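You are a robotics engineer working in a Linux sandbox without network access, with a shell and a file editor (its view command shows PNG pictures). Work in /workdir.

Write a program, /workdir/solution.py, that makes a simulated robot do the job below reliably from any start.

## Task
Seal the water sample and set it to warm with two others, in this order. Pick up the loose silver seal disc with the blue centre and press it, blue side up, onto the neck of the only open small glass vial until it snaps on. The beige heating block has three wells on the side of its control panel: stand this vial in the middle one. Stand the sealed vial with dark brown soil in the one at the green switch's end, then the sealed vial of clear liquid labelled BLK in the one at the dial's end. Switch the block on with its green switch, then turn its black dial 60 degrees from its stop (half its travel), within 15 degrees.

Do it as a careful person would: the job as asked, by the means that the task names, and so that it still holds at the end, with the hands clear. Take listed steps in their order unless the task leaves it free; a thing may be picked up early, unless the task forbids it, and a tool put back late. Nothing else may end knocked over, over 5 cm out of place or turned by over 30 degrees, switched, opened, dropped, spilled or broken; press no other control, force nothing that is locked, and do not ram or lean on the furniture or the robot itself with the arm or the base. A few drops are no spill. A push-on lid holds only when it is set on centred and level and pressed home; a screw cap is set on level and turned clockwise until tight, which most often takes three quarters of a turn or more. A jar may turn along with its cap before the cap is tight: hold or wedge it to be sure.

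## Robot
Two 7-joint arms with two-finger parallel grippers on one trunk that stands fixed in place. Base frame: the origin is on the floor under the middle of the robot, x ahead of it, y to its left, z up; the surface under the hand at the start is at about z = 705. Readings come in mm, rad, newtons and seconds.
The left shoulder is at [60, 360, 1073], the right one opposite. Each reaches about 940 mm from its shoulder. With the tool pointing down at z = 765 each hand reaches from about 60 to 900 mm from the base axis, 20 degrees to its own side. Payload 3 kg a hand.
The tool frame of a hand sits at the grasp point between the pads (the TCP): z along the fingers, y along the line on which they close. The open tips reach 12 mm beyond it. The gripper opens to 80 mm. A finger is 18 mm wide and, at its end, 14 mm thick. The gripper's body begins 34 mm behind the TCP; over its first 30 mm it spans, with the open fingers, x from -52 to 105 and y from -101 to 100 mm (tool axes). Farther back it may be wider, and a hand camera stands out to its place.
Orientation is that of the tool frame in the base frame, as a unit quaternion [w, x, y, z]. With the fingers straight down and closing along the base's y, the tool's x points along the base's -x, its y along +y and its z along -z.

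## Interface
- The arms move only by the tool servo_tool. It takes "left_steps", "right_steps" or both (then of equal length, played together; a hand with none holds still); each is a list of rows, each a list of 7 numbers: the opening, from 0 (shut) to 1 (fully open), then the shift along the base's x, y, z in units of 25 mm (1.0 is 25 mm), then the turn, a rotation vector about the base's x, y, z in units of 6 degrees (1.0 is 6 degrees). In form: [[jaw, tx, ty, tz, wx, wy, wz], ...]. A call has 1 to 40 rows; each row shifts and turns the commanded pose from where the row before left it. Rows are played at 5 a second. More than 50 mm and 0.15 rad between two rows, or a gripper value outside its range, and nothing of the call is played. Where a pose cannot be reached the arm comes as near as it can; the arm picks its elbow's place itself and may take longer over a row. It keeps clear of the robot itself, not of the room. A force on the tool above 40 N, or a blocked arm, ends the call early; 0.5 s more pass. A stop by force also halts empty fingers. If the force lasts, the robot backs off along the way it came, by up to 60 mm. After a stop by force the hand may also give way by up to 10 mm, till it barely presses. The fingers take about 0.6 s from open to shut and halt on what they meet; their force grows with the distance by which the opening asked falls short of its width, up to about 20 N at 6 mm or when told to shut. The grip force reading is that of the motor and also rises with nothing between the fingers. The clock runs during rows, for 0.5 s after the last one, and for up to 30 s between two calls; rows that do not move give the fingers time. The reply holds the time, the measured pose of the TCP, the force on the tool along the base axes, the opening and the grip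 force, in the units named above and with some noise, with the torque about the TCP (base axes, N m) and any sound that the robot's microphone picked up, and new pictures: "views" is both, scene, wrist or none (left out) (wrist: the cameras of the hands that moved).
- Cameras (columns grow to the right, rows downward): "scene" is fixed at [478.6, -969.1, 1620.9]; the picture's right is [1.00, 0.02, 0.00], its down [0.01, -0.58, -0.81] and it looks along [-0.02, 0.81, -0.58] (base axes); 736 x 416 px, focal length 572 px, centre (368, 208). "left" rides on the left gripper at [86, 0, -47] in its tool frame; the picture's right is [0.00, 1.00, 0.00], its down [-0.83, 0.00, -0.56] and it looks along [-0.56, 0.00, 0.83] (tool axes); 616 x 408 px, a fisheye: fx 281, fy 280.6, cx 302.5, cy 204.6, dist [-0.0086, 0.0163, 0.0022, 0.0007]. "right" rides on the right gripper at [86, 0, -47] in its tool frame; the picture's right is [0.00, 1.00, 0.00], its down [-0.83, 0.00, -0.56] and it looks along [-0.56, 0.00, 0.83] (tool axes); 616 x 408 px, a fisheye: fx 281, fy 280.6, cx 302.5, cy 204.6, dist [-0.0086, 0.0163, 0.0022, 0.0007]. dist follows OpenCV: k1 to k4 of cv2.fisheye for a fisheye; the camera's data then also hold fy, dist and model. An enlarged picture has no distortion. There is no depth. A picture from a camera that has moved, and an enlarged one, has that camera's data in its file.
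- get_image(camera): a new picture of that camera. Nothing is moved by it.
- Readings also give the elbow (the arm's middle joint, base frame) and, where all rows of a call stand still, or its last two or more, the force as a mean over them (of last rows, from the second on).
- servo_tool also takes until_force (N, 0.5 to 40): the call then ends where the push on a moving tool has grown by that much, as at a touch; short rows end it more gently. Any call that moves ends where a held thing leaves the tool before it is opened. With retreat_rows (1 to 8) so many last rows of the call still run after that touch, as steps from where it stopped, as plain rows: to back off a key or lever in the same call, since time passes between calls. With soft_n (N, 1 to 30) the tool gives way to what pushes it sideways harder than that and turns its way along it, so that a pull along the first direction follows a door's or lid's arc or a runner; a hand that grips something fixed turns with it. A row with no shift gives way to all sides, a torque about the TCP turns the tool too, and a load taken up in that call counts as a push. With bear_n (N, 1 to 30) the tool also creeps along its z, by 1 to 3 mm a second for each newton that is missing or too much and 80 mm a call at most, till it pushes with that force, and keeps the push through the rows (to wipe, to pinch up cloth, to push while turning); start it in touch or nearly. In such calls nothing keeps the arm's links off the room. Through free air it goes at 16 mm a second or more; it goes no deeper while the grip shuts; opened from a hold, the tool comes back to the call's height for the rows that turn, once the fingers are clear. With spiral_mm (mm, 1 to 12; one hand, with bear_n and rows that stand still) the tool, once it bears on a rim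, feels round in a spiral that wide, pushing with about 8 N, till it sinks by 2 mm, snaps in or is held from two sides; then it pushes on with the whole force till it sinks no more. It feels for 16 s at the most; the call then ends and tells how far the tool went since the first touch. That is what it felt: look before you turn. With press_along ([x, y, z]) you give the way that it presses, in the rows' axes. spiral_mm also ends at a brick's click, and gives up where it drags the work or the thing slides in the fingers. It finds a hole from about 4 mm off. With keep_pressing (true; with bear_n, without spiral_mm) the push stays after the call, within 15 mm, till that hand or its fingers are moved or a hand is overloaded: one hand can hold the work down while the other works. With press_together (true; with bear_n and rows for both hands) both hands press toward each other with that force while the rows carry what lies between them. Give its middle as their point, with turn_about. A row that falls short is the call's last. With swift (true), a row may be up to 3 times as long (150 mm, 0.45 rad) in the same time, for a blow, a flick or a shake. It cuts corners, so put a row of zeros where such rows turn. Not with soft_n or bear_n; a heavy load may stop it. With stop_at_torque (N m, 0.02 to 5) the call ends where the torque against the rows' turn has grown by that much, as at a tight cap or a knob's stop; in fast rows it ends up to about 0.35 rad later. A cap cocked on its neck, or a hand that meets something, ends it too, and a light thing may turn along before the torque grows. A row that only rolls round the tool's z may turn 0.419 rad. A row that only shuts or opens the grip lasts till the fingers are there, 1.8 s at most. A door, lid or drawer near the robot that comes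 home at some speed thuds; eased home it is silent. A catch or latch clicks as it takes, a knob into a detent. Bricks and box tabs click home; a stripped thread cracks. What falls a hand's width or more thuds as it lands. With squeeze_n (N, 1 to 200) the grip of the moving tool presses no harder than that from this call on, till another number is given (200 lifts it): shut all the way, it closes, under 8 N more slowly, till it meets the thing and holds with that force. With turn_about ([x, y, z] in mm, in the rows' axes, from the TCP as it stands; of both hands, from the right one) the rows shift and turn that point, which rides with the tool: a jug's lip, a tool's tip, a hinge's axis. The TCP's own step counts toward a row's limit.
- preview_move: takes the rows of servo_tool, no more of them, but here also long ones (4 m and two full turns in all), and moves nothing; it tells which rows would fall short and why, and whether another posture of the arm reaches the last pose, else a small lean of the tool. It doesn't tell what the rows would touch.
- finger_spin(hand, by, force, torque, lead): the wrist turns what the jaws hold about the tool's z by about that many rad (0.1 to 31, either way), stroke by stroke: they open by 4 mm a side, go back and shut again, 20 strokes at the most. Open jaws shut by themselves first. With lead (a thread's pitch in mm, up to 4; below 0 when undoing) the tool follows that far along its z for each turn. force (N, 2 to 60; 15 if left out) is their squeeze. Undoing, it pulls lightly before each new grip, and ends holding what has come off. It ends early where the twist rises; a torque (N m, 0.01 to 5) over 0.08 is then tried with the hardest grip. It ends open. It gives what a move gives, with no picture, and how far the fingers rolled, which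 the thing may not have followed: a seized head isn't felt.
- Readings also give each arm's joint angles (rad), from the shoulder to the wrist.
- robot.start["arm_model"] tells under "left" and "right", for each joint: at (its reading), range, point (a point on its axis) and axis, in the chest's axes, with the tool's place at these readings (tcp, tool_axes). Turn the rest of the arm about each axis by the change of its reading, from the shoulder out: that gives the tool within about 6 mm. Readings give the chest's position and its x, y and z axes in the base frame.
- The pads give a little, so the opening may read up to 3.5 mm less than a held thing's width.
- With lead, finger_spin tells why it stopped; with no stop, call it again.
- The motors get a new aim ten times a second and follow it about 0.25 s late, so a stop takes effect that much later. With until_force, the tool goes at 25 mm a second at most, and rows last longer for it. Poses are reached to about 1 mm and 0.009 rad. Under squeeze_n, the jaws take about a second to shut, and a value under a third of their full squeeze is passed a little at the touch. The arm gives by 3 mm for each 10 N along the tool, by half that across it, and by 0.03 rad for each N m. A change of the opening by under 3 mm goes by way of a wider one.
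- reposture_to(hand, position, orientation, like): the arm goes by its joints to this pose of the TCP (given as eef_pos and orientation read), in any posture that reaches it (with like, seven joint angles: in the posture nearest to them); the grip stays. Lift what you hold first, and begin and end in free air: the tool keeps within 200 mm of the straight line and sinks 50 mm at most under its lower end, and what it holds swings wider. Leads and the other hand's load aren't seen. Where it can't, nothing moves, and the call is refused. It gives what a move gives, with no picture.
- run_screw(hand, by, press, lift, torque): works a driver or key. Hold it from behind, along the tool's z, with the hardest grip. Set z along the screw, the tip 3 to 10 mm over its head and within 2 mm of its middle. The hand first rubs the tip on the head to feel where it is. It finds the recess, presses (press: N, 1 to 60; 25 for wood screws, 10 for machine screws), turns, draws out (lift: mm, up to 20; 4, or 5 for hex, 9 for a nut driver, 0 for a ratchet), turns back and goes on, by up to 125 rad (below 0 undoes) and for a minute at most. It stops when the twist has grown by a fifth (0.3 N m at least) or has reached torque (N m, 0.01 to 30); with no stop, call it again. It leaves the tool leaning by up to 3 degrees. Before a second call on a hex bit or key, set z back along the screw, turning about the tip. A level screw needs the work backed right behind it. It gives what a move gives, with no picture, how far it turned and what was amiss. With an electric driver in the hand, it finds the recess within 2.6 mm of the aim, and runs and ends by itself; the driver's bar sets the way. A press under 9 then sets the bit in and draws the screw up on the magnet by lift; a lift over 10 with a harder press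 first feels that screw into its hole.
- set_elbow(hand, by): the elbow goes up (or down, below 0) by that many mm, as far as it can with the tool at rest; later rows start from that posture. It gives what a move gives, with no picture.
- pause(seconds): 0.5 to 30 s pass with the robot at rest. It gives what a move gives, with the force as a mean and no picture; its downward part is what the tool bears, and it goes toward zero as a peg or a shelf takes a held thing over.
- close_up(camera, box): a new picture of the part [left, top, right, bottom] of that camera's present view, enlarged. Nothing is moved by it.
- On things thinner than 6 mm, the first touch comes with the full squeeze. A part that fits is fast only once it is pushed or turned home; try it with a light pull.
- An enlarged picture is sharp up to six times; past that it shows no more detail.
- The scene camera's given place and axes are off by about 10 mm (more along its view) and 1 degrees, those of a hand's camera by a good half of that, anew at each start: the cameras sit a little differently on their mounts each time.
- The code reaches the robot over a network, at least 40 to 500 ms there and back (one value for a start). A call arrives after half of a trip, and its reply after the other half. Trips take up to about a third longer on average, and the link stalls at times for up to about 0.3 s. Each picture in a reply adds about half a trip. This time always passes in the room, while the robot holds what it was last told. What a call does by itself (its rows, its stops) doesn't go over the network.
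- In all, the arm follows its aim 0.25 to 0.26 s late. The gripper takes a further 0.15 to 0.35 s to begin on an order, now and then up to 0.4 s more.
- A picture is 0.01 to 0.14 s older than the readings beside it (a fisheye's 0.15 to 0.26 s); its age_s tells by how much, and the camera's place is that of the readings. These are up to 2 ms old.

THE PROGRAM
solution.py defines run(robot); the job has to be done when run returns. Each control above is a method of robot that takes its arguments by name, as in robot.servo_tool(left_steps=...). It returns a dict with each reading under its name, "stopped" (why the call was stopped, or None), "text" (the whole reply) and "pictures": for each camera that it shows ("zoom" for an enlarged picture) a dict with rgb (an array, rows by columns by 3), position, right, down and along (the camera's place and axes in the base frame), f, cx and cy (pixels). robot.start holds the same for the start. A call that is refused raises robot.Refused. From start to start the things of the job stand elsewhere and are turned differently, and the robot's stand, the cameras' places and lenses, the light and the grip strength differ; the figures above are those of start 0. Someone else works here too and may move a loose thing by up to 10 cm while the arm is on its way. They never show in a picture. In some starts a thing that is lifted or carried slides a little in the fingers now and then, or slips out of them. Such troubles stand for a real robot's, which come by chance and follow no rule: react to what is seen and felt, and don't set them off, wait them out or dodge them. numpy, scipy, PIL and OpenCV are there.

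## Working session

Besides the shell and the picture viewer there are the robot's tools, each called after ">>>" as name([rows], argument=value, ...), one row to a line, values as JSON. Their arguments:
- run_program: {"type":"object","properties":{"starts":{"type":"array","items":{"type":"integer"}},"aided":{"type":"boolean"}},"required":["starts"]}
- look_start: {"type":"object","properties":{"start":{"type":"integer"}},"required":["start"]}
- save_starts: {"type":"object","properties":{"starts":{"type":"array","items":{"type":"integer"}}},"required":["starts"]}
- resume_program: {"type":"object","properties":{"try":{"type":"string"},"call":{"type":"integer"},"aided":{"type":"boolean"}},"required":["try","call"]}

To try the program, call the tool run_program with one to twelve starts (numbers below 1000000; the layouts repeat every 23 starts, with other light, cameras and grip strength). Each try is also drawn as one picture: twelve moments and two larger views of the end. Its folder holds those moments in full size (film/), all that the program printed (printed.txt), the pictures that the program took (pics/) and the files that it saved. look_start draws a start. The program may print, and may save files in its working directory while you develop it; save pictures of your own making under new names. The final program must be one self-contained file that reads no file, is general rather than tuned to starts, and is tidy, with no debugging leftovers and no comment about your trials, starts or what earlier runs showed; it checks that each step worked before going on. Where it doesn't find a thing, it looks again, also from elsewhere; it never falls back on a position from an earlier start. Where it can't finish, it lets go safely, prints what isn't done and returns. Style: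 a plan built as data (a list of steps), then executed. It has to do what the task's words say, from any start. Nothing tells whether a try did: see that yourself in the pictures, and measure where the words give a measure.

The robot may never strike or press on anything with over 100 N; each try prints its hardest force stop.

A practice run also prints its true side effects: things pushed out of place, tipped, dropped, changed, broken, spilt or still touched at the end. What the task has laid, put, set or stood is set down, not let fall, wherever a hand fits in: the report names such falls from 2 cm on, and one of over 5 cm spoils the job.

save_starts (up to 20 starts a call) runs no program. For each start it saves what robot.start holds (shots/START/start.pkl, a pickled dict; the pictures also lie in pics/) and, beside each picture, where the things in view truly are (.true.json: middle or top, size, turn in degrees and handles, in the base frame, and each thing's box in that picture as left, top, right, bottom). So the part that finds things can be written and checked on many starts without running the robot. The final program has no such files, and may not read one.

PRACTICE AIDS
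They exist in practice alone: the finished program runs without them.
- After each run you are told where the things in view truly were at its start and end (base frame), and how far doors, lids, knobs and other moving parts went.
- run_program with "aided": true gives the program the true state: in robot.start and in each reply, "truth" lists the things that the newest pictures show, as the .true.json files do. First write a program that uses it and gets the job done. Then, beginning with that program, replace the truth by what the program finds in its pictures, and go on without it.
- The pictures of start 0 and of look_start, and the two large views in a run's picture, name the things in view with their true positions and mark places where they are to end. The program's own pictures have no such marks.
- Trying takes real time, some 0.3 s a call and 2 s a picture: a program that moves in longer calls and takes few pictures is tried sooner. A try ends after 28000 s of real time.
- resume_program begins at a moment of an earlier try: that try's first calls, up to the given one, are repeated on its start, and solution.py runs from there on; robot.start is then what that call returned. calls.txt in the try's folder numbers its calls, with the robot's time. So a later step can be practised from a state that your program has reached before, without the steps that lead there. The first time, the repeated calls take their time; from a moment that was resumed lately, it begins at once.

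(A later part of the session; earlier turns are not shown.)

```bash
cd /workdir && ls && wc -l src/*.py && cat build.sh && cat src/a_vision.py
```

```text
build.sh
dev
pics
runs
shots
solution.py
src
src_v1
src_v2
src_v2b
start0
tmp
xb.sh
  566 src/a_vision.py
  240 src/b_arm.py
  648 src/c_job.py
   11 src/x1.py
   19 src/x2.py
   10 src/x3.py
   21 src/x4.py
   18 src/x5.py
   16 src/x6.py
   57 src/z_debug.py
 1606 total
cd /workdir; if [ "$1" = final ]; then cat src/a_vision.py src/b_arm.py src/c_job.py > solution.py; else cat src/a_vision.py src/b_arm.py src/c_job.py src/z_debug.py > solution.py; fi; python3 -c "import solution" && wc -l solution.py
"""Seal the water vial, stand three vials in the heating block, switch it on and set its dial."""
import re
from collections import namedtuple
from contextlib import suppress
from functools import cached_property

import cv2
import numpy as np
from scipy.ndimage import distance_transform_edt, map_coordinates
from scipy.optimize import least_squares
from scipy.spatial.transform import Rotation

UP = np.array([0.0, 0.0, 1.0])

# Sizes of the things (mm); heights count from the bench.
BENCH_GUESS, BENCH_REACH = 705.0, 360.0
DOT_RISE, DOT_RADIUS = 1.1, 4.43
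VIAL_RADIUS, RIM_RADIUS, RIM_TOP, LIP_HEIGHT = 11.5, 9.42, 75.0, 3.75
SEALED_TOP = RIM_TOP + DOT_RISE
BLOCK_TOP, WELL_DEPTH, WELL_RADIUS, WELL_PITCH = 122.0, 36.0, 13.0, 42.0

# Places on the heating block, from the mouth of the middle front well: x to the rear, y to the switch's end.
WELLS = np.array([[x, y, 0.0] for x in (0, WELL_PITCH) for y in (0, WELL_PITCH, -WELL_PITCH)])
SWITCH, DIAL, DISPLAY = np.array([[-89.0, 72, -79], [-83, -60, -80], [-73, 12, -68]])
PANEL_IN, PANEL_UP = np.array([[0.766, 0, -0.643], [0.643, 0, 0.766]])


def unit(v):
    v = np.asarray(v, float)
    return v / np.linalg.norm(v, axis=-1, keepdims=True)


def apart(a, b):
    return float(np.hypot(a[0] - b[0], a[1] - b[1]))


def turned(rotvec):
    return Rotation.from_rotvec(rotvec).as_matrix()


def level_circle(centre, radius, count=48):
    angle = np.arange(count) * 2 * np.pi / count
    return np.asarray(centre, float) + radius * np.c_[np.cos(angle), np.sin(angle), 0 * angle]


def blurred(image, width):
    return cv2.GaussianBlur(image, (0, 0), width)


class Camera:
    """The geometry of a picture. `mount` is the hand camera's shared mounting error: shift (3) and turn (3)."""

    def __init__(self, picture, mount):
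        self.picture, self.mount = picture, mount
        self.height, self.width = np.shape(picture["rgb"])[:2]
        self.fisheye = picture.get("model") == "fisheye"
        self.focal = np.array([picture["f"], picture.get("fy", picture["f"])], float)
        self.centre = np.array([picture["cx"], picture["cy"]], float)
        self.given_axes = np.array([picture["right"], picture["down"], picture["along"]], float)

    @property
    def position(self):
        return np.asarray(self.picture["position"], float) + self.mount[:3] @ self.given_axes

    @property
    def axes(self):
        return turned(self.mount[3:6]) @ self.given_axes

    def _distortion(self, angle):
        return np.polyval(np.r_[np.asarray(self.picture["dist"])[::-1], 1.0], angle ** 2)

    def project(self, points):
        p = (np.asarray(points, float) - self.position) @ self.axes.T
        if not self.fisheye:
            return p[..., :2] / np.maximum(p[..., 2:], 1e-3) * self.focal + self.centre
        r = np.maximum(np.hypot(p[..., 0], p[..., 1]), 1e-9)
        angle = np.arctan2(r, p[..., 2])
        return p[..., :2] * (angle * self._distortion(angle) / r)[..., None] * self.focal + self.centre

    def rays(self, pixels):
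        xy = (np.asarray(pixels, float) - self.centre) / self.focal
        if not self.fisheye:
            return unit(np.concatenate([xy, np.ones_like(xy[..., :1])], -1)) @ self.axes
        r = np.maximum(np.linalg.norm(xy, axis=-1, keepdims=True), 1e-9)
        angle = r
        for _ in range(8):
            angle = r / self._distortion(angle)
        return np.concatenate([xy / r * np.sin(angle), np.cos(angle)], -1) @ self.axes

    def on_plane(self, pixels, point, normal=UP):
        rays = self.rays(pixels)
        reach = (np.asarray(point, float) - self.position) @ normal / (rays @ normal)
        return self.position + rays * reach[..., None]

    def at_height(self, pixels, z):
        return self.on_plane(pixels, z * UP)

    def shows(self, points, margin=4):
        uv = self.project(points)
        inside = np.all((uv > margin) & (uv < np.array([self.width, self.height]) - margin), -1)
        if self.fisheye:
            inside &= np.linalg.norm(uv - self.centre, axis=-1) < self.width / 2 - 12 - margin
        return inside

    def shows_past_fingers(self, points):
        return self.shows(points) & (self.project(points)[..., 1] < 0.65 * self.height)


class View(Camera):
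    """A picture, its colours scaled so that the bench is white."""

    def __init__(self, picture, mount, white=None):
        super().__init__(picture, mount)
        rgb = np.asarray(picture["rgb"], np.float32)
        if white is None:
            light = rgb.sum(2)
            white = np.median(rgb[light >= np.percentile(light, 55)], axis=0)
        self.white = np.maximum(white, 1.0)
        self.rgb = (rgb / self.white).astype(np.float32)
        self.grey = self.rgb.mean(2)

    def sample(self, image, points):
        """The image's values where the given points of the room appear."""
        uv = self.project(points).astype(np.float32)
        flat = uv.reshape(-1, 2)
        flat = np.pad(flat, ((0, -len(flat) % 512), (0, 0))).reshape(-1, 512, 2)
        values = cv2.remap(image, flat, None, cv2.INTER_LINEAR, borderMode=cv2.BORDER_REPLICATE)
        return values.reshape(-1, *image.shape[2:])[:uv[..., 0].size].reshape(uv.shape[:-1] + image.shape[2:])

    @cached_property
    def bare(self):
        """1 where the picture shows smooth bench of its usual colour, else 0."""
        rgb = blurred(self.rgb, 1.2)
        grey = rgb.mean(2) + 0.02
        tint = np.maximum(np.abs(rgb[..., 2] - rgb[..., 0] + 0.02 * grey), np.abs(rgb[..., 1] - rgb[..., ::2].mean(2)))
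        busy = blurred(np.abs(np.log(grey) - blurred(np.log(grey), 2.5)), 1.2)
        return ((tint < 0.08 * grey) & (grey > 0.45) & (busy < 0.016)).astype(np.float32)


def sightings_through(views, points):
    """For each point: how many views show it, and how many of those see the bare bench through it."""
    shown, clear = np.zeros((2, *points.shape[:-1]), int)
    for view in views:
        inside = view.shows_past_fingers(points)
        shown += inside
        clear[inside] += view.sample(view.bare, points[inside]) > 0.5 if inside.any() else 0
    return shown, clear


def blue_dots(view, level=0.42):
    """Pixels and areas of the round spots, bluer than `level`, that lie on a pale ring."""
    excess = view.rgb[..., 2] - view.rgb[..., :2].mean(2)
    softness = 0.7 if view.fisheye else 2.0
    blueness = blurred(excess, softness) / (blurred(view.grey, softness) + 0.08)
    count, labels, stats, _ = cv2.connectedComponentsWithStats((blueness > level).astype(np.uint8))
    found = []
    for i in range(1, count):
        x, y, w, h, area = stats[i]
        if area < 6 or area < 0.4 * w * h or min(x, y) < 2 or x + w > view.width - 2 or y + h > view.height - 2:
            continue
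        rows, columns = np.nonzero(labels[y:y + h, x:x + w] == i)
        pixels = np.c_[columns + x, rows + y]
        values = excess[pixels[:, 1], pixels[:, 0]]
        peak = np.percentile(values, 80)
        weight = np.clip(values, 0.5 * peak, 0.85 * peak) - 0.45 * peak
        middle = weight @ pixels / weight.sum()
        spread, directions = np.linalg.eigh(np.cov(pixels.T) + np.eye(2) / 12)
        angle = np.arange(16) * np.pi / 8
        ring = middle + (np.c_[np.cos(angle), np.sin(angle)] * (3.2 * np.sqrt(spread) + 0.5)) @ directions.T
        ring = np.clip(np.rint(ring).astype(int), 0, [view.width - 1, view.height - 1])
        pale = (blueness[ring[:, 1], ring[:, 0]] < 0.85 * level) & (view.grey[ring[:, 1], ring[:, 0]] > 0.5 * level)
        if peak > 0.28 * level and spread[1] < 9 * spread[0] and pale.mean() > 0.7:
            found.append((middle, float(area)))
    return found


def meeting_point(origins, rays):
    across = np.eye(3) - rays[:, :, None] * rays[:, None, :]
    return np.linalg.solve(across.sum(0) + 1e-9 * np.eye(3), np.einsum("nij,nj->i", across, origins))


def match_dots(views, spots, heights, tolerance):
    """Group the spots of several views into dots at the given heights: a list of (place, sightings)."""
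    sightings = [(i, pixel, area) for i, found in enumerate(spots) for pixel, area in found]
    if not sightings:
        return []
    owner = np.array([s[0] for s in sightings])
    areas = np.array([s[2] for s in sightings])
    origins = np.array([views[i].position for i in owner])
    rays = np.array([views[i].rays(pixel) for i, pixel, _ in sightings])
    groups = []
    for z in heights:
        reach = (z - origins[:, 2]) / np.minimum(rays[:, 2], -1e-6)
        places = origins + rays * reach[:, None]
        size = areas / (np.pi * (DOT_RADIUS * views[0].focal[0] / reach) ** 2 * np.abs(rays[:, 2]))
        usable = (rays[:, 2] < -0.35) & (size > 0.4) & (size < 3.0)
        for seed in np.nonzero(usable)[0]:
            gap = np.where(usable, np.linalg.norm(places - places[seed], axis=1), np.inf)
            nearest = (np.argmin(np.where(owner == i, gap, np.inf)) for i in np.unique(owner[gap < tolerance]))
            members = np.array(list(nearest))
            if len(members) > 1:
                groups.append((len(members) - places[members].std(0).sum() / tolerance, members))
    dots, taken = [], np.zeros(len(sightings), bool)
    for _, members in sorted(groups, key=lambda group: -group[0]):
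        if not taken[members].any():
            taken[members] = True
            dots.append((meeting_point(origins[members], rays[members]),
                         [(views[owner[k]], sightings[k][1]) for k in members]))
    return dots


def adjust_mount(dots, mount):
    """Bundle adjustment: set `mount` so that all views agree on the dots. Gives the typical error in pixels."""
    def errors(x):
        mount[:] = x[:6]
        places = x[6:].reshape(-1, 3)
        misses = [view.project(place) - pixel for place, (_, seen) in zip(places, dots) for view, pixel in seen]
        return np.r_[np.ravel(misses), x[:3] / 40, x[3:6] / 0.07]

    x = np.r_[mount, np.ravel([place for place, _ in dots])]
    scale = np.r_[1, 1, 1, 0.003, 0.003, 0.003, np.ones(len(x) - 6)]
    for loss, width in (("soft_l1", 1.5), ("cauchy", 0.5)):
        x = least_squares(errors, x, loss=loss, f_scale=width, x_scale=scale, max_nfev=30).x
    return float(np.median(np.abs(errors(x)[:-6])))


def calibrate(views, mount):
    """Find the camera's mounting error from the blue dots. Gives the typical error in pixels."""
    spots = [blue_dots(view) for view in views]
    heights = BENCH_GUESS + np.r_[DOT_RISE, SEALED_TOP + 2, -15, 15, SEALED_TOP - 15, SEALED_TOP + 15]
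    error = np.inf
    for tolerance, least_views in ((22.0, 3), (7.0, 2)):
        dots = [dot for dot in match_dots(views, spots, heights, tolerance) if len(dot[1]) >= least_views]
        if len(dots) < 3:
            return np.inf
        error = adjust_mount(dots, mount)
        heights = np.arange(BENCH_GUESS - 24, BENCH_GUESS + 106, 4.0)
    return error


def dot_pose(view, expected, reach, normal=UP):
    """Centre and normal of a blue dot within `reach` of `expected`, in an enlarged picture. Shade dulls it."""
    distance = np.linalg.norm(expected - view.position)
    full = np.pi * (DOT_RADIUS * view.focal[0] / distance) ** 2
    spots = [pixel for level in (0.42, 0.28, 0.19, 0.13) for pixel, area in blue_dots(view, level)
             if 0.15 * full < area < 4 * full]
    spots.sort(key=lambda pixel: np.linalg.norm(pixel - view.project(expected)))
    fits = filter(None, (fit_dot(view, pixel, distance, normal) for pixel in spots))
    return next((fit for fit in fits if np.linalg.norm(fit[0] - expected) < reach), None)


def fit_dot(view, pixel, distance, normal):
    """Centre and normal of a dot from its outline. None if that is not the outline of a dot."""
    dark_blue = blurred(view.rgb[..., 2] - 1.4 * view.rgb[..., :2].mean(2), 1.2)
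    angle = np.arange(96) * 2 * np.pi / 96
    spokes = np.c_[np.cos(angle), np.sin(angle)]
    radii = np.arange(0, 2.2 * DOT_RADIUS * view.focal[0] / distance + 6, 0.5)
    profile = cv2.remap(dark_blue, (pixel + spokes[:, None] * radii[:, None]).astype(np.float32), None, cv2.INTER_LINEAR)
    inner = np.median(profile[:, :len(radii) // 8])
    first = np.maximum(np.argmax(profile < (inner + np.percentile(profile, 15)) / 2, axis=1), 1)
    spoke = np.arange(len(spokes))
    half = (inner + np.median(profile[spoke, np.minimum(first + 12, len(radii) - 1)])) / 2
    first = np.maximum(np.argmax(profile < half, axis=1), 1)
    before, after = profile[spoke, first - 1], profile[spoke, first]
    edge = radii[first - 1] + 0.5 * (before - half) / np.maximum(before - after, 1e-6)
    rays = view.rays(pixel + spokes * edge[:, None])
    sideways = np.linalg.svd(np.asarray(normal, float)[None])[2][1:]

    def errors(x):
        n = unit(normal + x[3:] @ sideways)
        sight = x[:3] - view.position
        spans = np.linalg.norm(rays * (sight @ n / (rays @ n))[:, None] - sight, axis=1)
        return np.r_[spans - DOT_RADIUS, 0.1 * x[3:]]

    guess = view.position + view.rays(pixel) * distance
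    fit = least_squares(errors, np.r_[guess, 0, 0], loss="soft_l1", f_scale=0.1, x_scale=[1, 1, 1, 0.1, 0.1])
    if np.percentile(np.abs(fit.fun), 85) > 0.15:
        return None
    return fit.x[:3], unit(normal + fit.x[3:] @ sideways)


def half_hidden(view, dot):
    """Whether only the far side of a dot shows in a slanted picture, as behind the skirt of an upturned disc."""
    toward = unit((view.position - dot) * (1, 1, 0))
    blueness = blurred(view.rgb[..., 2] - view.rgb[..., :2].mean(2), 2.0) / (blurred(view.grey, 2.0) + 0.08)
    blue = view.sample(blueness, dot + np.outer(np.arange(-8, 8, 0.1), toward))
    length = 0.1 * np.sum(blue > blue.max() / 2)
    return blue.max() > 0.13 and 0.4 * DOT_RADIUS < length < 1.6 * DOT_RADIUS and dot_pose(view, dot, 16) is None


def level_grid(centre, half_size, step):
    along = np.arange(-half_size, half_size + step / 2, step)
    x, y = np.meshgrid(along, along, indexing="ij")
    return np.asarray(centre, float) + np.stack([x, y, 0 * x], -1)


def trace_circles(view, centres, radius, span, response):
    """Rays through the points near level circles where `response` of the radial profile peaks."""
    spokes = level_circle(np.zeros(3), 1.0, len(centres))
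    offsets = np.arange(-span - 0.8, span + 0.8, 0.05)
    points = centres[:, None] + spokes[:, None] * (radius + offsets)[:, None]
    strength = response(view.sample(np.log(view.grey + 0.03), points))[:, 16:-16]
    best = points[np.arange(len(spokes)), 16 + np.argmax(strength, axis=1)]
    clear = (strength.max(1) > 0.012) & view.shows(best)
    return unit(best - view.position), clear


def across(profiles, width):
    return cv2.GaussianBlur(profiles, (0, 1), width / 0.05)


def dark_line(profiles):
    return across(profiles, 0.6) - across(profiles, 0.12)


def dark_inside(profiles):
    smooth = across(profiles, 0.12)
    return np.roll(smooth, -6, 1) - np.roll(smooth, 6, 1)


def radial_errors(origin, rays, centres, radius):
    points = origin + rays * ((centres[:, 2] - origin[2]) / rays[:, 2])[:, None]
    return np.linalg.norm(points - centres, axis=1) - radius


def lip_drops(view, rim):
    """The outline of a vial's lip is its top edge on the far side and its lower edge on the near side."""
    near = level_circle(np.zeros(3), 1.0, 64) @ (view.position - rim) > 0
    return np.outer(near, -LIP_HEIGHT * UP)


def find_rim(view, guess, reach):
    """The top of an open vial within `reach` of `guess`, at that height, in a slanted enlarged picture."""
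    step = 0.2
    grid = level_grid(guess, reach + RIM_RADIUS + 5, step)
    flat = view.sample(blurred(np.log(view.grey + 0.03), 0.8), grid)
    line = blurred(np.clip(blurred(flat, 0.7 / step) - flat, -0.02, 0.04) * view.shows(grid), 0.25 / step)
    outline = level_circle(guess, RIM_RADIUS, 64) + lip_drops(view, guess)
    outline = np.rint((view.at_height(view.project(outline), guess[2]) - guess)[:, :2] / step).astype(int)
    edge = np.abs(outline).max()
    size = len(grid) - 2 * edge
    score = np.mean([line[edge + i:edge + i + size, edge + j:edge + j + size] for i, j in outline], axis=0)
    i, j = np.unravel_index(np.argmax(score), score.shape)
    return refine_rim([view], grid[edge + i, edge + j], 0.3)


def refine_rim(views, rim, height_doubt, share=0.62):
    """Fit the lip's outline in all the views. None if less than `share` of it is there."""
    height = rim[2]
    for span in (1.6, 0.7):
        traces = []
        for view in views:
            drops = lip_drops(view, rim)
            rays, clear = trace_circles(view, rim + drops, RIM_RADIUS, span, dark_line)
            traces.append((view.position, rays[clear], drops[clear]))

        def errors(x):
            misses = [radial_errors(origin, rays, x + drops, RIM_RADIUS) for origin, rays, drops in traces]
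            return np.r_[np.concatenate(misses), 0.1 * (x[2] - height) / height_doubt]

        fit = least_squares(errors, rim, loss="cauchy", f_scale=0.2)
        rim = fit.x
    return rim if np.sum(np.abs(fit.fun) < 0.25) > share * 64 * len(views) else None


class Scene:
    """What a set of wide pictures tells about the bench."""

    def __init__(self, views, bench):
        self.views, self.bench = views, bench
        heights = bench + np.arange(-20, 110, 4.0)
        vivid, dull = (match_dots(views, [blue_dots(view, level) for view in views], heights, 6.0)
                       for level in (0.42, 0.25))
        self.dots = []
        for dot, _ in sorted(vivid + [pair for pair in dull if pair[0][2] < bench + 6], key=lambda pair: -len(pair[1])):
            if all(np.linalg.norm(dot - other) > 20 for other in self.dots):
                self.dots.append(dot)

    def brownness(self, place):
        """How much redder than blue the lower half of a standing vial is: above 0 for soil, below for water."""
        column = np.array([place[0], place[1], self.bench]) + np.outer(np.arange(2.0, 44, 3), UP)
        values = []
        for view in self.views:
            sight = unit(column[0] - view.position)
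            if view.shows_past_fingers(column).all() and sight[2] > -0.975:
                patch = column[:, None] + np.outer(np.arange(-6, 7, 3), unit(np.cross(sight, UP)))
                red, _, blue = view.sample(blurred(view.rgb, 0.8), patch).T
                values.append(np.percentile((red - blue) / (red + blue + 0.05), [40, 88]).sum())
        return float(np.median(values)) if values else None

    def open_vials(self, centre, half_size):
        """Likely places of an open vial of water, best first: a bluish, busy column without a dot."""
        grid = level_grid([centre[0], centre[1], self.bench], half_size, 3.0)
        column = grid[:, :, None] + np.outer([6.0, 16, 26, 36, 48], UP)
        total, count = np.zeros(grid.shape[:2]), np.zeros(grid.shape[:2])
        for view in self.views:
            grey = blurred(view.grey, 1.0) + 0.06
            tint = np.clip(blurred(view.rgb[..., 2] - view.rgb[..., 0], 1.0) / grey, -0.1, 0.12)
            busy = np.minimum(np.abs(np.log(grey) - blurred(np.log(grey), 3.0)), 0.06)
            cue = blurred(tint + 2 * busy, 2.0)
            inside = view.sample(cue, column)
            sight = unit(grid - view.position)
            side = 27 * unit(np.cross(sight, UP) + 1e-9)[:, :, None]
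            beside = np.maximum(view.sample(cue, column + side).mean(2), view.sample(cue, column - side).mean(2))
            seen = view.shows_past_fingers(column).all(2) & (sight[..., 2] < -0.55)
            total += seen * ((inside.mean(2) + inside.min(2)) / 2 - beside)
            count += seen
        score = blurred((total / (count + 1)).astype(np.float32), 0.8)
        peaks = (score == cv2.dilate(score, np.ones((13, 13)))) & (score > 0.03)
        places = grid[peaks][np.argsort(-score[peaks])]
        return [place for place in places if all(apart(place, dot) > 20 for dot in self.dots)]

    def fallen_vials(self, earlier, centre):
        """Middles and both directions of the patches, shaped like a lying vial, that were bare in an earlier scene."""
        grid = level_grid([centre[0], centre[1], self.bench + VIAL_RADIUS], BENCH_REACH, 2.0)
        (shown, clear), (shown_then, clear_then) = (sightings_through(scene.views, grid) for scene in (self, earlier))
        fresh = (clear_then / np.maximum(shown_then, 1) - clear / np.maximum(shown, 1) > 0.45) & (shown > 0)
        count, labels = cv2.connectedComponents((blurred(fresh.astype(np.float32), 2.0) > 0.4).astype(np.uint8))
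        found = []
        for points in (grid[labels == i] for i in range(1, count)):
            if len(points) > 150:
                spread, directions = np.linalg.eigh(np.cov(points.T))
                width, length = np.sqrt(12 * spread[1:])
                if width < 45 and 50 < length < 115:
                    found.append((abs(length - 80) + abs(width - 27), points.mean(0), directions[:, 2]))
        return [(middle, sign * along) for _, middle, along in sorted(found, key=lambda f: f[0]) for sign in (1, -1)]


class Space:
    """The room over the bench. What no picture so far has shown the bench through counts as filled."""
    STEPS = np.array([5.0, 5.0, 10.0])

    def __init__(self, centre, views):
        self.heights = self.STEPS[2] * np.arange(1, 13)
        self.points = level_grid(centre, BENCH_REACH, self.STEPS[0])[:, :, None] + np.outer(self.heights, UP)
        self.shown, self.free = np.zeros((2, *self.points.shape[:3]), bool)
        self.add(views)

    def add(self, views):
        shown, clear = sightings_through(views, self.points[~self.free])
        self.shown[~self.free] |= shown > 0
        self.free[~self.free] = clear > 0

    def near(self, place, radius):
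        return np.linalg.norm(self.points[:, :, 0, :2] - place[:2], axis=-1) < radius

    def hemmed_in(self, place):
        """The share of the ring round a place that is not known to be free, as in a rack."""
        ring = ~self.free[self.near(place, 28) & ~self.near(place, 21), :4]
        return float(ring.any(1).mean()) if len(ring) else 1.0

    def gaps(self, vials, spared):
        """A function that tells how far points are from the vials and from all else but what is at `spared`."""
        filled = self.shown & ~self.free
        filled[..., 2:] = np.minimum.accumulate(filled[..., 2:], axis=2)
        bare = self.free[..., 0]
        before_the_edge = ~np.maximum.accumulate(bare, axis=0) & bare.any(0)
        filled[before_the_edge | self.near(spared, 22)] = False
        for vial in vials:
            filled[self.near(vial, VIAL_RADIUS + 2)] |= self.heights < SEALED_TOP + 5
        gaps = distance_transform_edt(np.pad(~filled, ((0, 0), (0, 0), (0, 4)), constant_values=True), self.STEPS)
        return lambda points: map_coordinates(gaps, ((points - self.points[0, 0, 0]) / self.STEPS).T, order=1, mode="nearest")

    def free_place(self, vials, preferred):
        """A place on the bench with much room round it."""
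        bare = self.free[..., :4].all(2) & ~np.any([self.near(vial, VIAL_RADIUS) for vial in vials], axis=0)
        room = np.minimum(distance_transform_edt(np.pad(bare, 1), self.STEPS[:2])[1:-1, 1:-1], 115)
        merit = room - 0.15 * np.linalg.norm(self.points[:, :, 0, :2] - preferred[:2], axis=-1)
        return self.points[:, :, 0][np.unravel_index(np.argmax(merit), merit.shape)]

    def way_round(self, start, goal):
        """A place by which a short way from `start` to `goal` leads over bare bench, not over other things."""
        room = distance_transform_edt(self.free[..., :4].all(2), self.STEPS[:2])
        places, cost = self.points[::3, ::3, 0, :2].reshape(-1, 2), 0
        for end in (start, goal):
            cells = (np.linspace(places, end[:2], 30) - places[0]) / self.STEPS[:2]
            risk = np.clip(40 - map_coordinates(room, cells.T, order=1), 0, 25).mean(1)
            cost = cost + np.linalg.norm(places - end[:2], axis=1) * (1 + 0.3 * risk)
        return places[np.argmin(cost)]


def rotation_z(angle):
    return turned(angle * UP)


def find_wells(view, bench):
    """The middle front well's mouth and the block's heading, from the pattern of six dark wells."""
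    step = 1.5
    grid = level_grid([*view.at_height(view.centre, bench + BLOCK_TOP)[:2], bench + BLOCK_TOP], 300, step)
    flat = view.sample(np.log(view.grey + 0.05), grid)
    patch = level_grid(np.zeros(3), 72, step)
    middle = WELLS.mean(0)
    best = (0.0, None, 0.0)
    for heading in np.radians(np.arange(-60, 61, 3)):
        local = patch @ rotation_z(heading) + middle
        gap = np.linalg.norm(local[:, :, None] - WELLS, axis=-1).min(2)
        plate = ((np.abs(local[..., 0] - middle[0]) < 41) & (np.abs(local[..., 1]) < 62)).astype(np.float32)
        pattern = (gap > WELL_RADIUS - 1).astype(np.float32)
        score = cv2.matchTemplate(flat, pattern, cv2.TM_CCOEFF_NORMED, mask=plate)
        score = np.where(np.isfinite(score) & (score <= 1), score, 0)
        i, j = np.unravel_index(np.argmax(score), score.shape)
        if score[i, j] > best[0]:
            half = len(patch) // 2
            best = (score[i, j], grid[i + half, j + half] - rotation_z(heading) @ middle, heading)
    return best[1:] if best[0] > 0.5 else None


def refine_wells(views, mouth, heading, wells=WELLS, spans=(3.0, 1.5, 0.7), shift_only=False):
    """Fit the wells' edges in enlarged pictures. None if too little of them is there."""
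    x = start = np.r_[mouth, heading]
    firmness = np.array([0, 0, 5.0, 1000]) if shift_only else np.array([0, 0, 0.05, 0])
    for span in spans:
        traces = []
        for view in views:
            for well in wells:
                centres = np.tile(x[:3] + rotation_z(x[3]) @ well, (40, 1))
                rays, clear = trace_circles(view, centres, WELL_RADIUS, span, dark_inside)
                traces.append((view.position, rays[clear], well))

        def errors(y):
            misses = [radial_errors(origin, rays, (y[:3] + rotation_z(y[3]) @ well)[None], WELL_RADIUS)
                      for origin, rays, well in traces]
            return np.r_[np.concatenate(misses), firmness * (y - start)]

        fit = least_squares(errors, x, loss="cauchy", f_scale=span / 4, x_scale=[1, 1, 1, 0.02])
        x = fit.x
    return (x[:3], x[3]) if np.sum(np.abs(fit.fun) < 0.3) > 0.4 * 40 * len(traces) else None


def panel_patch(view, centre, heading, half_size, step=0.25):
    """Colours round a point in the panel's slope, with their offsets to the right and up the panel."""
    right, up = level_grid(np.zeros(3), half_size, step)[..., :2].transpose(2, 0, 1)
    turn = rotation_z(heading)
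    points = centre + right[..., None] * (turn @ [0, -1, 0]) + up[..., None] * (turn @ PANEL_UP)
    return view.sample(view.rgb, points), right, up, points


def green_spot(view, centre, heading):
    colours, _, _, points = panel_patch(view, centre, heading, 22, 0.5)
    green = colours[..., 1] > 1.35 * np.maximum(colours[..., 0], colours[..., 2]) + 0.04
    return points[green].mean(0) if 60 < green.sum() * 0.25 < 500 else None


def display_lit(view, centre, heading):
    colours = panel_patch(view, centre, heading, 24, 0.5)[0]
    red = (colours[..., 0] > 0.5) & (colours[..., 0] > 1.8 * colours[..., 1:].max(2))
    return red.sum() * 0.25 > 12


def pointer_angle(view, dial, heading):
    """The angle of the white bar on the black dial, clockwise from straight up (rad)."""
    face = dial - 21 * rotation_z(heading) @ PANEL_IN
    colours, right, up, _ = panel_patch(view, face, heading, 20)
    white = colours.min(2)
    bars = []
    for level in np.geomspace(0.15, 1.5, 14):
        count, labels, stats, _ = cv2.connectedComponentsWithStats((white > level).astype(np.uint8))
        for i in np.nonzero((stats[:, cv2.CC_STAT_AREA] > 60) & (stats[:, cv2.CC_STAT_AREA] < 500))[0]:
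            points = np.c_[right[labels == i], up[labels == i]]
            spread, directions = np.linalg.eigh(np.cov(points.T))
            outward, sideways = points.mean(0) @ directions[:, ::-1]
            near, far = (cv2.dilate((labels == i).astype(np.uint8), np.ones((size, size))) for size in (5, 9))
            contrast = white[labels == i].mean() / np.percentile(white[far > near], 75)
            if spread[1] > 5 * spread[0] and 2 < abs(outward) < 11 and abs(sideways) < 5 and contrast > 2:
                bars.append((contrast, np.arctan2(*(directions[:, 1] * np.sign(outward)))))
    return float(max(bars)[1]) if bars else None
```

```bash
cd /workdir && cat src/b_arm.py
```

```text
FULL_OPENING = 80.0

# Points on the lower side of the open hand, in the tool frame.
HAND = np.array([(x, y, z) for x, z in ((19, -34), (-19, -34), (-25, -67), (-30, -100)) for y in range(-102, 103, 12)]
                + [(x, y, z) for x, z in ((-52, -46), (-52, -81), (-36, -46), (-45, -140), (-45, -180)) for y in (-12, 12)]
                + [(x, y, z) for x, z in ((45, -36), (70, -35), (93, -34), (109, -57)) for y in (-30, -10, 10, 30)]
                + [(x, side * y, z) for x in (-9, 9) for side in (-1, 1) for y, z in ((35, 12), (35, -2), (48, -22))],
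                float)


class Setback(Exception):
    """A step did not go as it should. It is tried again, or the plan is taken up again at the step `redo`."""

    def __init__(self, message, redo=None):
        super().__init__(message)
        self.redo = redo


def attitude(yaw, tilt):
    """Tool axes with the fingers leaning `tilt` degrees from straight down toward `yaw`, the camera on that side."""
    return Rotation.from_euler("ZY", [yaw, -tilt], degrees=True).as_matrix() @ np.diag([1.0, -1.0, -1.0])


def rotvec(matrix):
    return Rotation.from_matrix(matrix).as_rotvec()


def route(start, stops, pace=32.0):
    """Poses (place, axes) from `start` through `stops`, all given as (x, y, z, yaw, tilt), eased at each stop."""
    poses = []
    for a, b in zip([start, *stops], stops):
        a, b = np.asarray(a, float), np.asarray(b, float)
        count = int(1.25 * max(np.linalg.norm((b - a)[:3]) / pace, np.linalg.norm((b - a)[3:]) / 6.0)) + 1
        part = np.arange(1, count + 1) / count
        for p in a + np.outer(0.5 * part + 0.5 * part ** 2 * (3 - 2 * part), b - a):
            poses.append((p[:3], attitude(*p[3:])))
    return poses


class Linkage:
    """The arm's kinematics, to foresee its posture along a route."""

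    def __init__(self, start, hand):
        model = start["arm_model"][hand]
        chest, origin = np.array(start["chest axes"], float), np.array(start["chest position"], float)
        self.at, self.range = np.array(model["at"]), np.array(model["range"])
        self.points, self.axes = np.array(model["point"]) @ chest + origin, unit(model["axis"]) @ chest
        self.tcp, self.tool = np.array(model["tcp"]) @ chest + origin, (np.array(model["tool_axes"]) @ chest).T

    def forward(self, joints):
        turn, shift, points, axes = np.eye(3), np.zeros(3), [], []
        for point, axis, step in zip(self.points, self.axes, turned(self.axes * (joints - self.at)[:, None])):
            points.append(turn @ point + shift)
            axes.append(turn @ axis)
            turn, shift = turn @ step, shift + turn @ (point - step @ point)
        return turn @ self.tcp + shift, turn @ self.tool, np.array(points), np.array(axes)

    def step_toward(self, joints, place, tool):
        """Joints nearer to a pose, and the way in which they can move without moving the tool."""
        tcp, now, points, axes = self.forward(joints)
        jacobian = np.r_[np.cross(axes, tcp - points).T / 300, axes.T]
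        left, gains, right = np.linalg.svd(jacobian)
        error = np.r_[(place - tcp) / 300, rotvec(tool @ now.T)]
        return joints + (error @ left * gains / (gains ** 2 + 1e-4)) @ right[:6], right[6]

    def strain(self, joints, poses):
        """How near the arm comes along the poses to a limit, a jerk or the room at its left: under 1 is at ease."""
        worst = 0.0
        for place, tool in poses:
            before = joints
            for _ in range(2):
                joints = self.step_toward(joints, place, tool)[0]
            tcp, _, points, axes = self.forward(joints)
            shoulder, elbow, wrist = points[[0, 3, 5]]
            side = max(elbow[1] + 60 * abs(axes[3, 1]), wrist[1] + 60 * abs(axes[5, 1]),
                       place[1] + (HAND @ tool[1]).max() - 40)
            room = np.minimum(joints - self.range[:, 0], self.range[:, 1] - joints).min()
            worst = max(worst, 1 + (side - abs(shoulder[1]) + 10) / 60, 1 + (shoulder[2] - elbow[2]) / 150,
                        1 + (0.15 - room) / 0.15, 1 + (abs(joints[4]) - 1.8) / 0.4,
                        np.abs(joints - before).max() / 0.5, np.linalg.norm(place - tcp) / 5)
        return worst

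    def swivel(self, joints, sense):
        """Postures, ever farther from this one, with the elbow swung one way and the tool where it is."""
        place, tool = self.forward(joints)[:2]
        postures, heading = [], None
        for count in range(1, 21):
            joints, free = self.step_toward(joints, place, tool)
            heading = sense * free if heading is None else free * np.sign(free @ heading)
            joints = self.step_toward(joints + 0.12 * heading, place, tool)[0]
            if np.minimum(joints - self.range[:, 0], self.range[:, 1] - joints).min() < 0.05:
                break
            if count % 2 == 0:
                postures.append(joints)
        return postures

    def best_swivel(self, joints, poses):
        """The least strain along the poses, and the postures through which to swing the elbow first to get it."""
        best = (self.strain(joints, poses), [])
        if best[0] > 1:
            ways = [self.swivel(joints, sense) for sense in (1, -1)]
            choices = [(self.strain(way[i], poses), way[:i + 1]) for way in ways for i in range(len(way))]
            best = min([best, *choices], key=lambda choice: max(choice[0], 0.4) + 0.03 * len(choice[1]))
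        return best


class Arm:
    """One arm, moved by poses in the base frame."""

    def __init__(self, robot, hand):
        self.robot, self.hand, self.reply = robot, hand, robot.start
        self.opening = min(self.width, FULL_OPENING)
        self.linkage = Linkage(robot.start, hand)
        self.sounds = []

    @property
    def position(self):
        return np.array(self.reply[self.hand + "_eef_pos"], float)

    @property
    def axes(self):
        return Rotation.from_quat(np.roll(self.reply[self.hand + "_orientation"], -1)).as_matrix()

    @property
    def pose(self):
        """(x, y, z, yaw, tilt)"""
        axes = self.axes
        yaw = (np.degrees(np.arctan2(axes[0, 1], -axes[1, 1])) + 90) % 360 - 90
        return np.r_[self.position, yaw, np.degrees(np.arctan2(axes[2, 0], -axes[2, 2]))]

    @property
    def width(self):
        return float(self.reply[self.hand + "_gripper_width"])

    @property
    def force(self):
        return np.array(self.reply[self.hand + "_ft_force"], float)

    @property
    def joints(self):
        return np.array(self.reply[self.hand + "_joint angles"], float)

    def take_in(self, reply):
        self.reply = reply
        self.sounds += re.findall(r"\w+", " ".join(re.findall(r"^heard:(.*)", reply["text"], re.M)))

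    def play(self, steps, rest=0, **options):
        """Play steps of (shift, turn) and then `rest` still rows. Gives why it stopped early, or None."""
        rows = []
        for shift, turn in list(steps) + [(np.zeros(3), np.zeros(3))] * rest:
            parts = int(max(np.linalg.norm(shift) / 48, np.linalg.norm(turn) / 0.14)) + 1
            row = np.r_[self.opening / FULL_OPENING, shift / parts / 25, np.degrees(turn) / parts / 6]
            rows += [row.tolist()] * parts
        for first in range(0, len(rows), 40):
            self.take_in(self.robot.servo_tool(**{self.hand + "_steps": rows[first:first + 40]}, **options))
            if self.reply["stopped"]:
                return self.reply["stopped"]
        return None

    def travel(self, *stops, pace=32.0):
        """Go through free air by way of the stops (x, y, z, yaw, tilt)."""
        poses = [(self.position, self.axes)] + route(self.pose, stops, pace)
        steps = [(b[0] - a[0], rotvec(b[1] @ a[1].T)) for a, b in zip(poses, poses[1:])]
        stopped = self.play(steps, rest=1)
        if stopped or np.linalg.norm(self.position - poses[-1][0]) > 15:
            raise Setback(f"a move fell short ({stopped})")

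    def shift(self, shift=(0, 0, 0), turn=(0, 0, 0), pace=12.0, **options):
        shift, turn = np.asarray(shift, float), np.asarray(turn, float)
        count = int(max(np.linalg.norm(shift) / pace, np.linalg.norm(turn) / 0.07)) + 1
        return self.play([(shift / count, turn / count)] * count, **options)

    def feel(self, shift, force=3.0, pace=4.0, **options):
        """Move until something is touched. Tells whether it was."""
        stopped = self.shift(shift, pace=pace, until_force=force, **options)
        if stopped and "force" not in stopped:
            raise Setback(f"a move was stopped ({stopped})")
        return bool(stopped)

    def settle(self, goal, point=(0, 0, 0), tolerance=0.4):
        """Bring a point of the tool to `goal` by small corrections."""
        for _ in range(7):
            error = goal - self.position - self.axes @ point
            if np.hypot(*error[:2]) < tolerance and abs(error[2]) < 1.2:
                break
            stopped = self.shift(error * (1.0 if np.linalg.norm(error) > 2.5 else 0.6))
            if stopped:
                raise Setback(f"a small move was stopped ({stopped})")

    def grip(self, opening, **options):
        self.opening = float(opening)
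        self.play([], rest=4, **options)

    def foresee(self, *stops):
        return self.linkage.best_swivel(self.joints, route(self.pose, stops, 60.0))

    def reposture(self, place, axes, joints):
        orientation = np.roll(Rotation.from_matrix(axes).as_quat(), 1)
        self.take_in(self.robot.reposture_to(hand=self.hand, position=[float(v) for v in place],
                                             orientation=orientation.tolist(), like=[float(v) for v in joints]))

    def prepare(self, *stops):
        """Swing the elbow, if need be, to where the arm can pass through the stops at ease."""
        place, axes = self.position, self.axes
        for joints in self.foresee(*stops)[1][::-2][::-1]:
            self.reposture(place, axes, joints)


class Eye:
    """The camera of an arm. `camera` is its geometry in the tool frame."""

    def __init__(self, arm):
        self.arm, self.mount = arm, np.zeros(6)
        first = arm.robot.start["pictures"][arm.hand]
        axes = {name: np.asarray(first[name]) @ arm.axes for name in ("right", "down", "along")}
        self.camera = Camera(dict(first, position=(first["position"] - arm.position) @ arm.axes, **axes), self.mount)
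        self.white = View(first, self.mount).white

    def look(self):
        pictures = self.arm.robot.get_image(camera=self.arm.hand)["pictures"]
        return View(pictures[self.arm.hand], self.mount)

    def zoom(self, point, radius):
        """An enlarged picture of what lies within `radius` mm of a point."""
        arm, camera = self.arm, self.camera
        point = (point - arm.position) @ arm.axes
        half = np.clip(radius * camera.focal[0] / np.linalg.norm(point - camera.position), 45, camera.height / 2 - 1)
        middle = np.clip(camera.project(point), half, np.array([camera.width, camera.height]) - half)
        box = [int(edge) for edge in (*(middle - half), *(middle + half))]
        return View(arm.robot.close_up(camera=arm.hand, box=box)["pictures"]["zoom"], self.mount, self.white)

    def in_view(self, point):
        """A point between the fingers, moved toward their tips as far as the camera needs to show all round it."""
        choices = point + np.outer(np.arange(8), (0.6, 0, 0.8))
        return next((choice for choice in choices if self.camera.shows(choice, 28)), choices[-1])

    def dot(self, expected, radius=16, normal=UP):
        return dot_pose(self.zoom(expected, radius), expected, radius, normal)
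```

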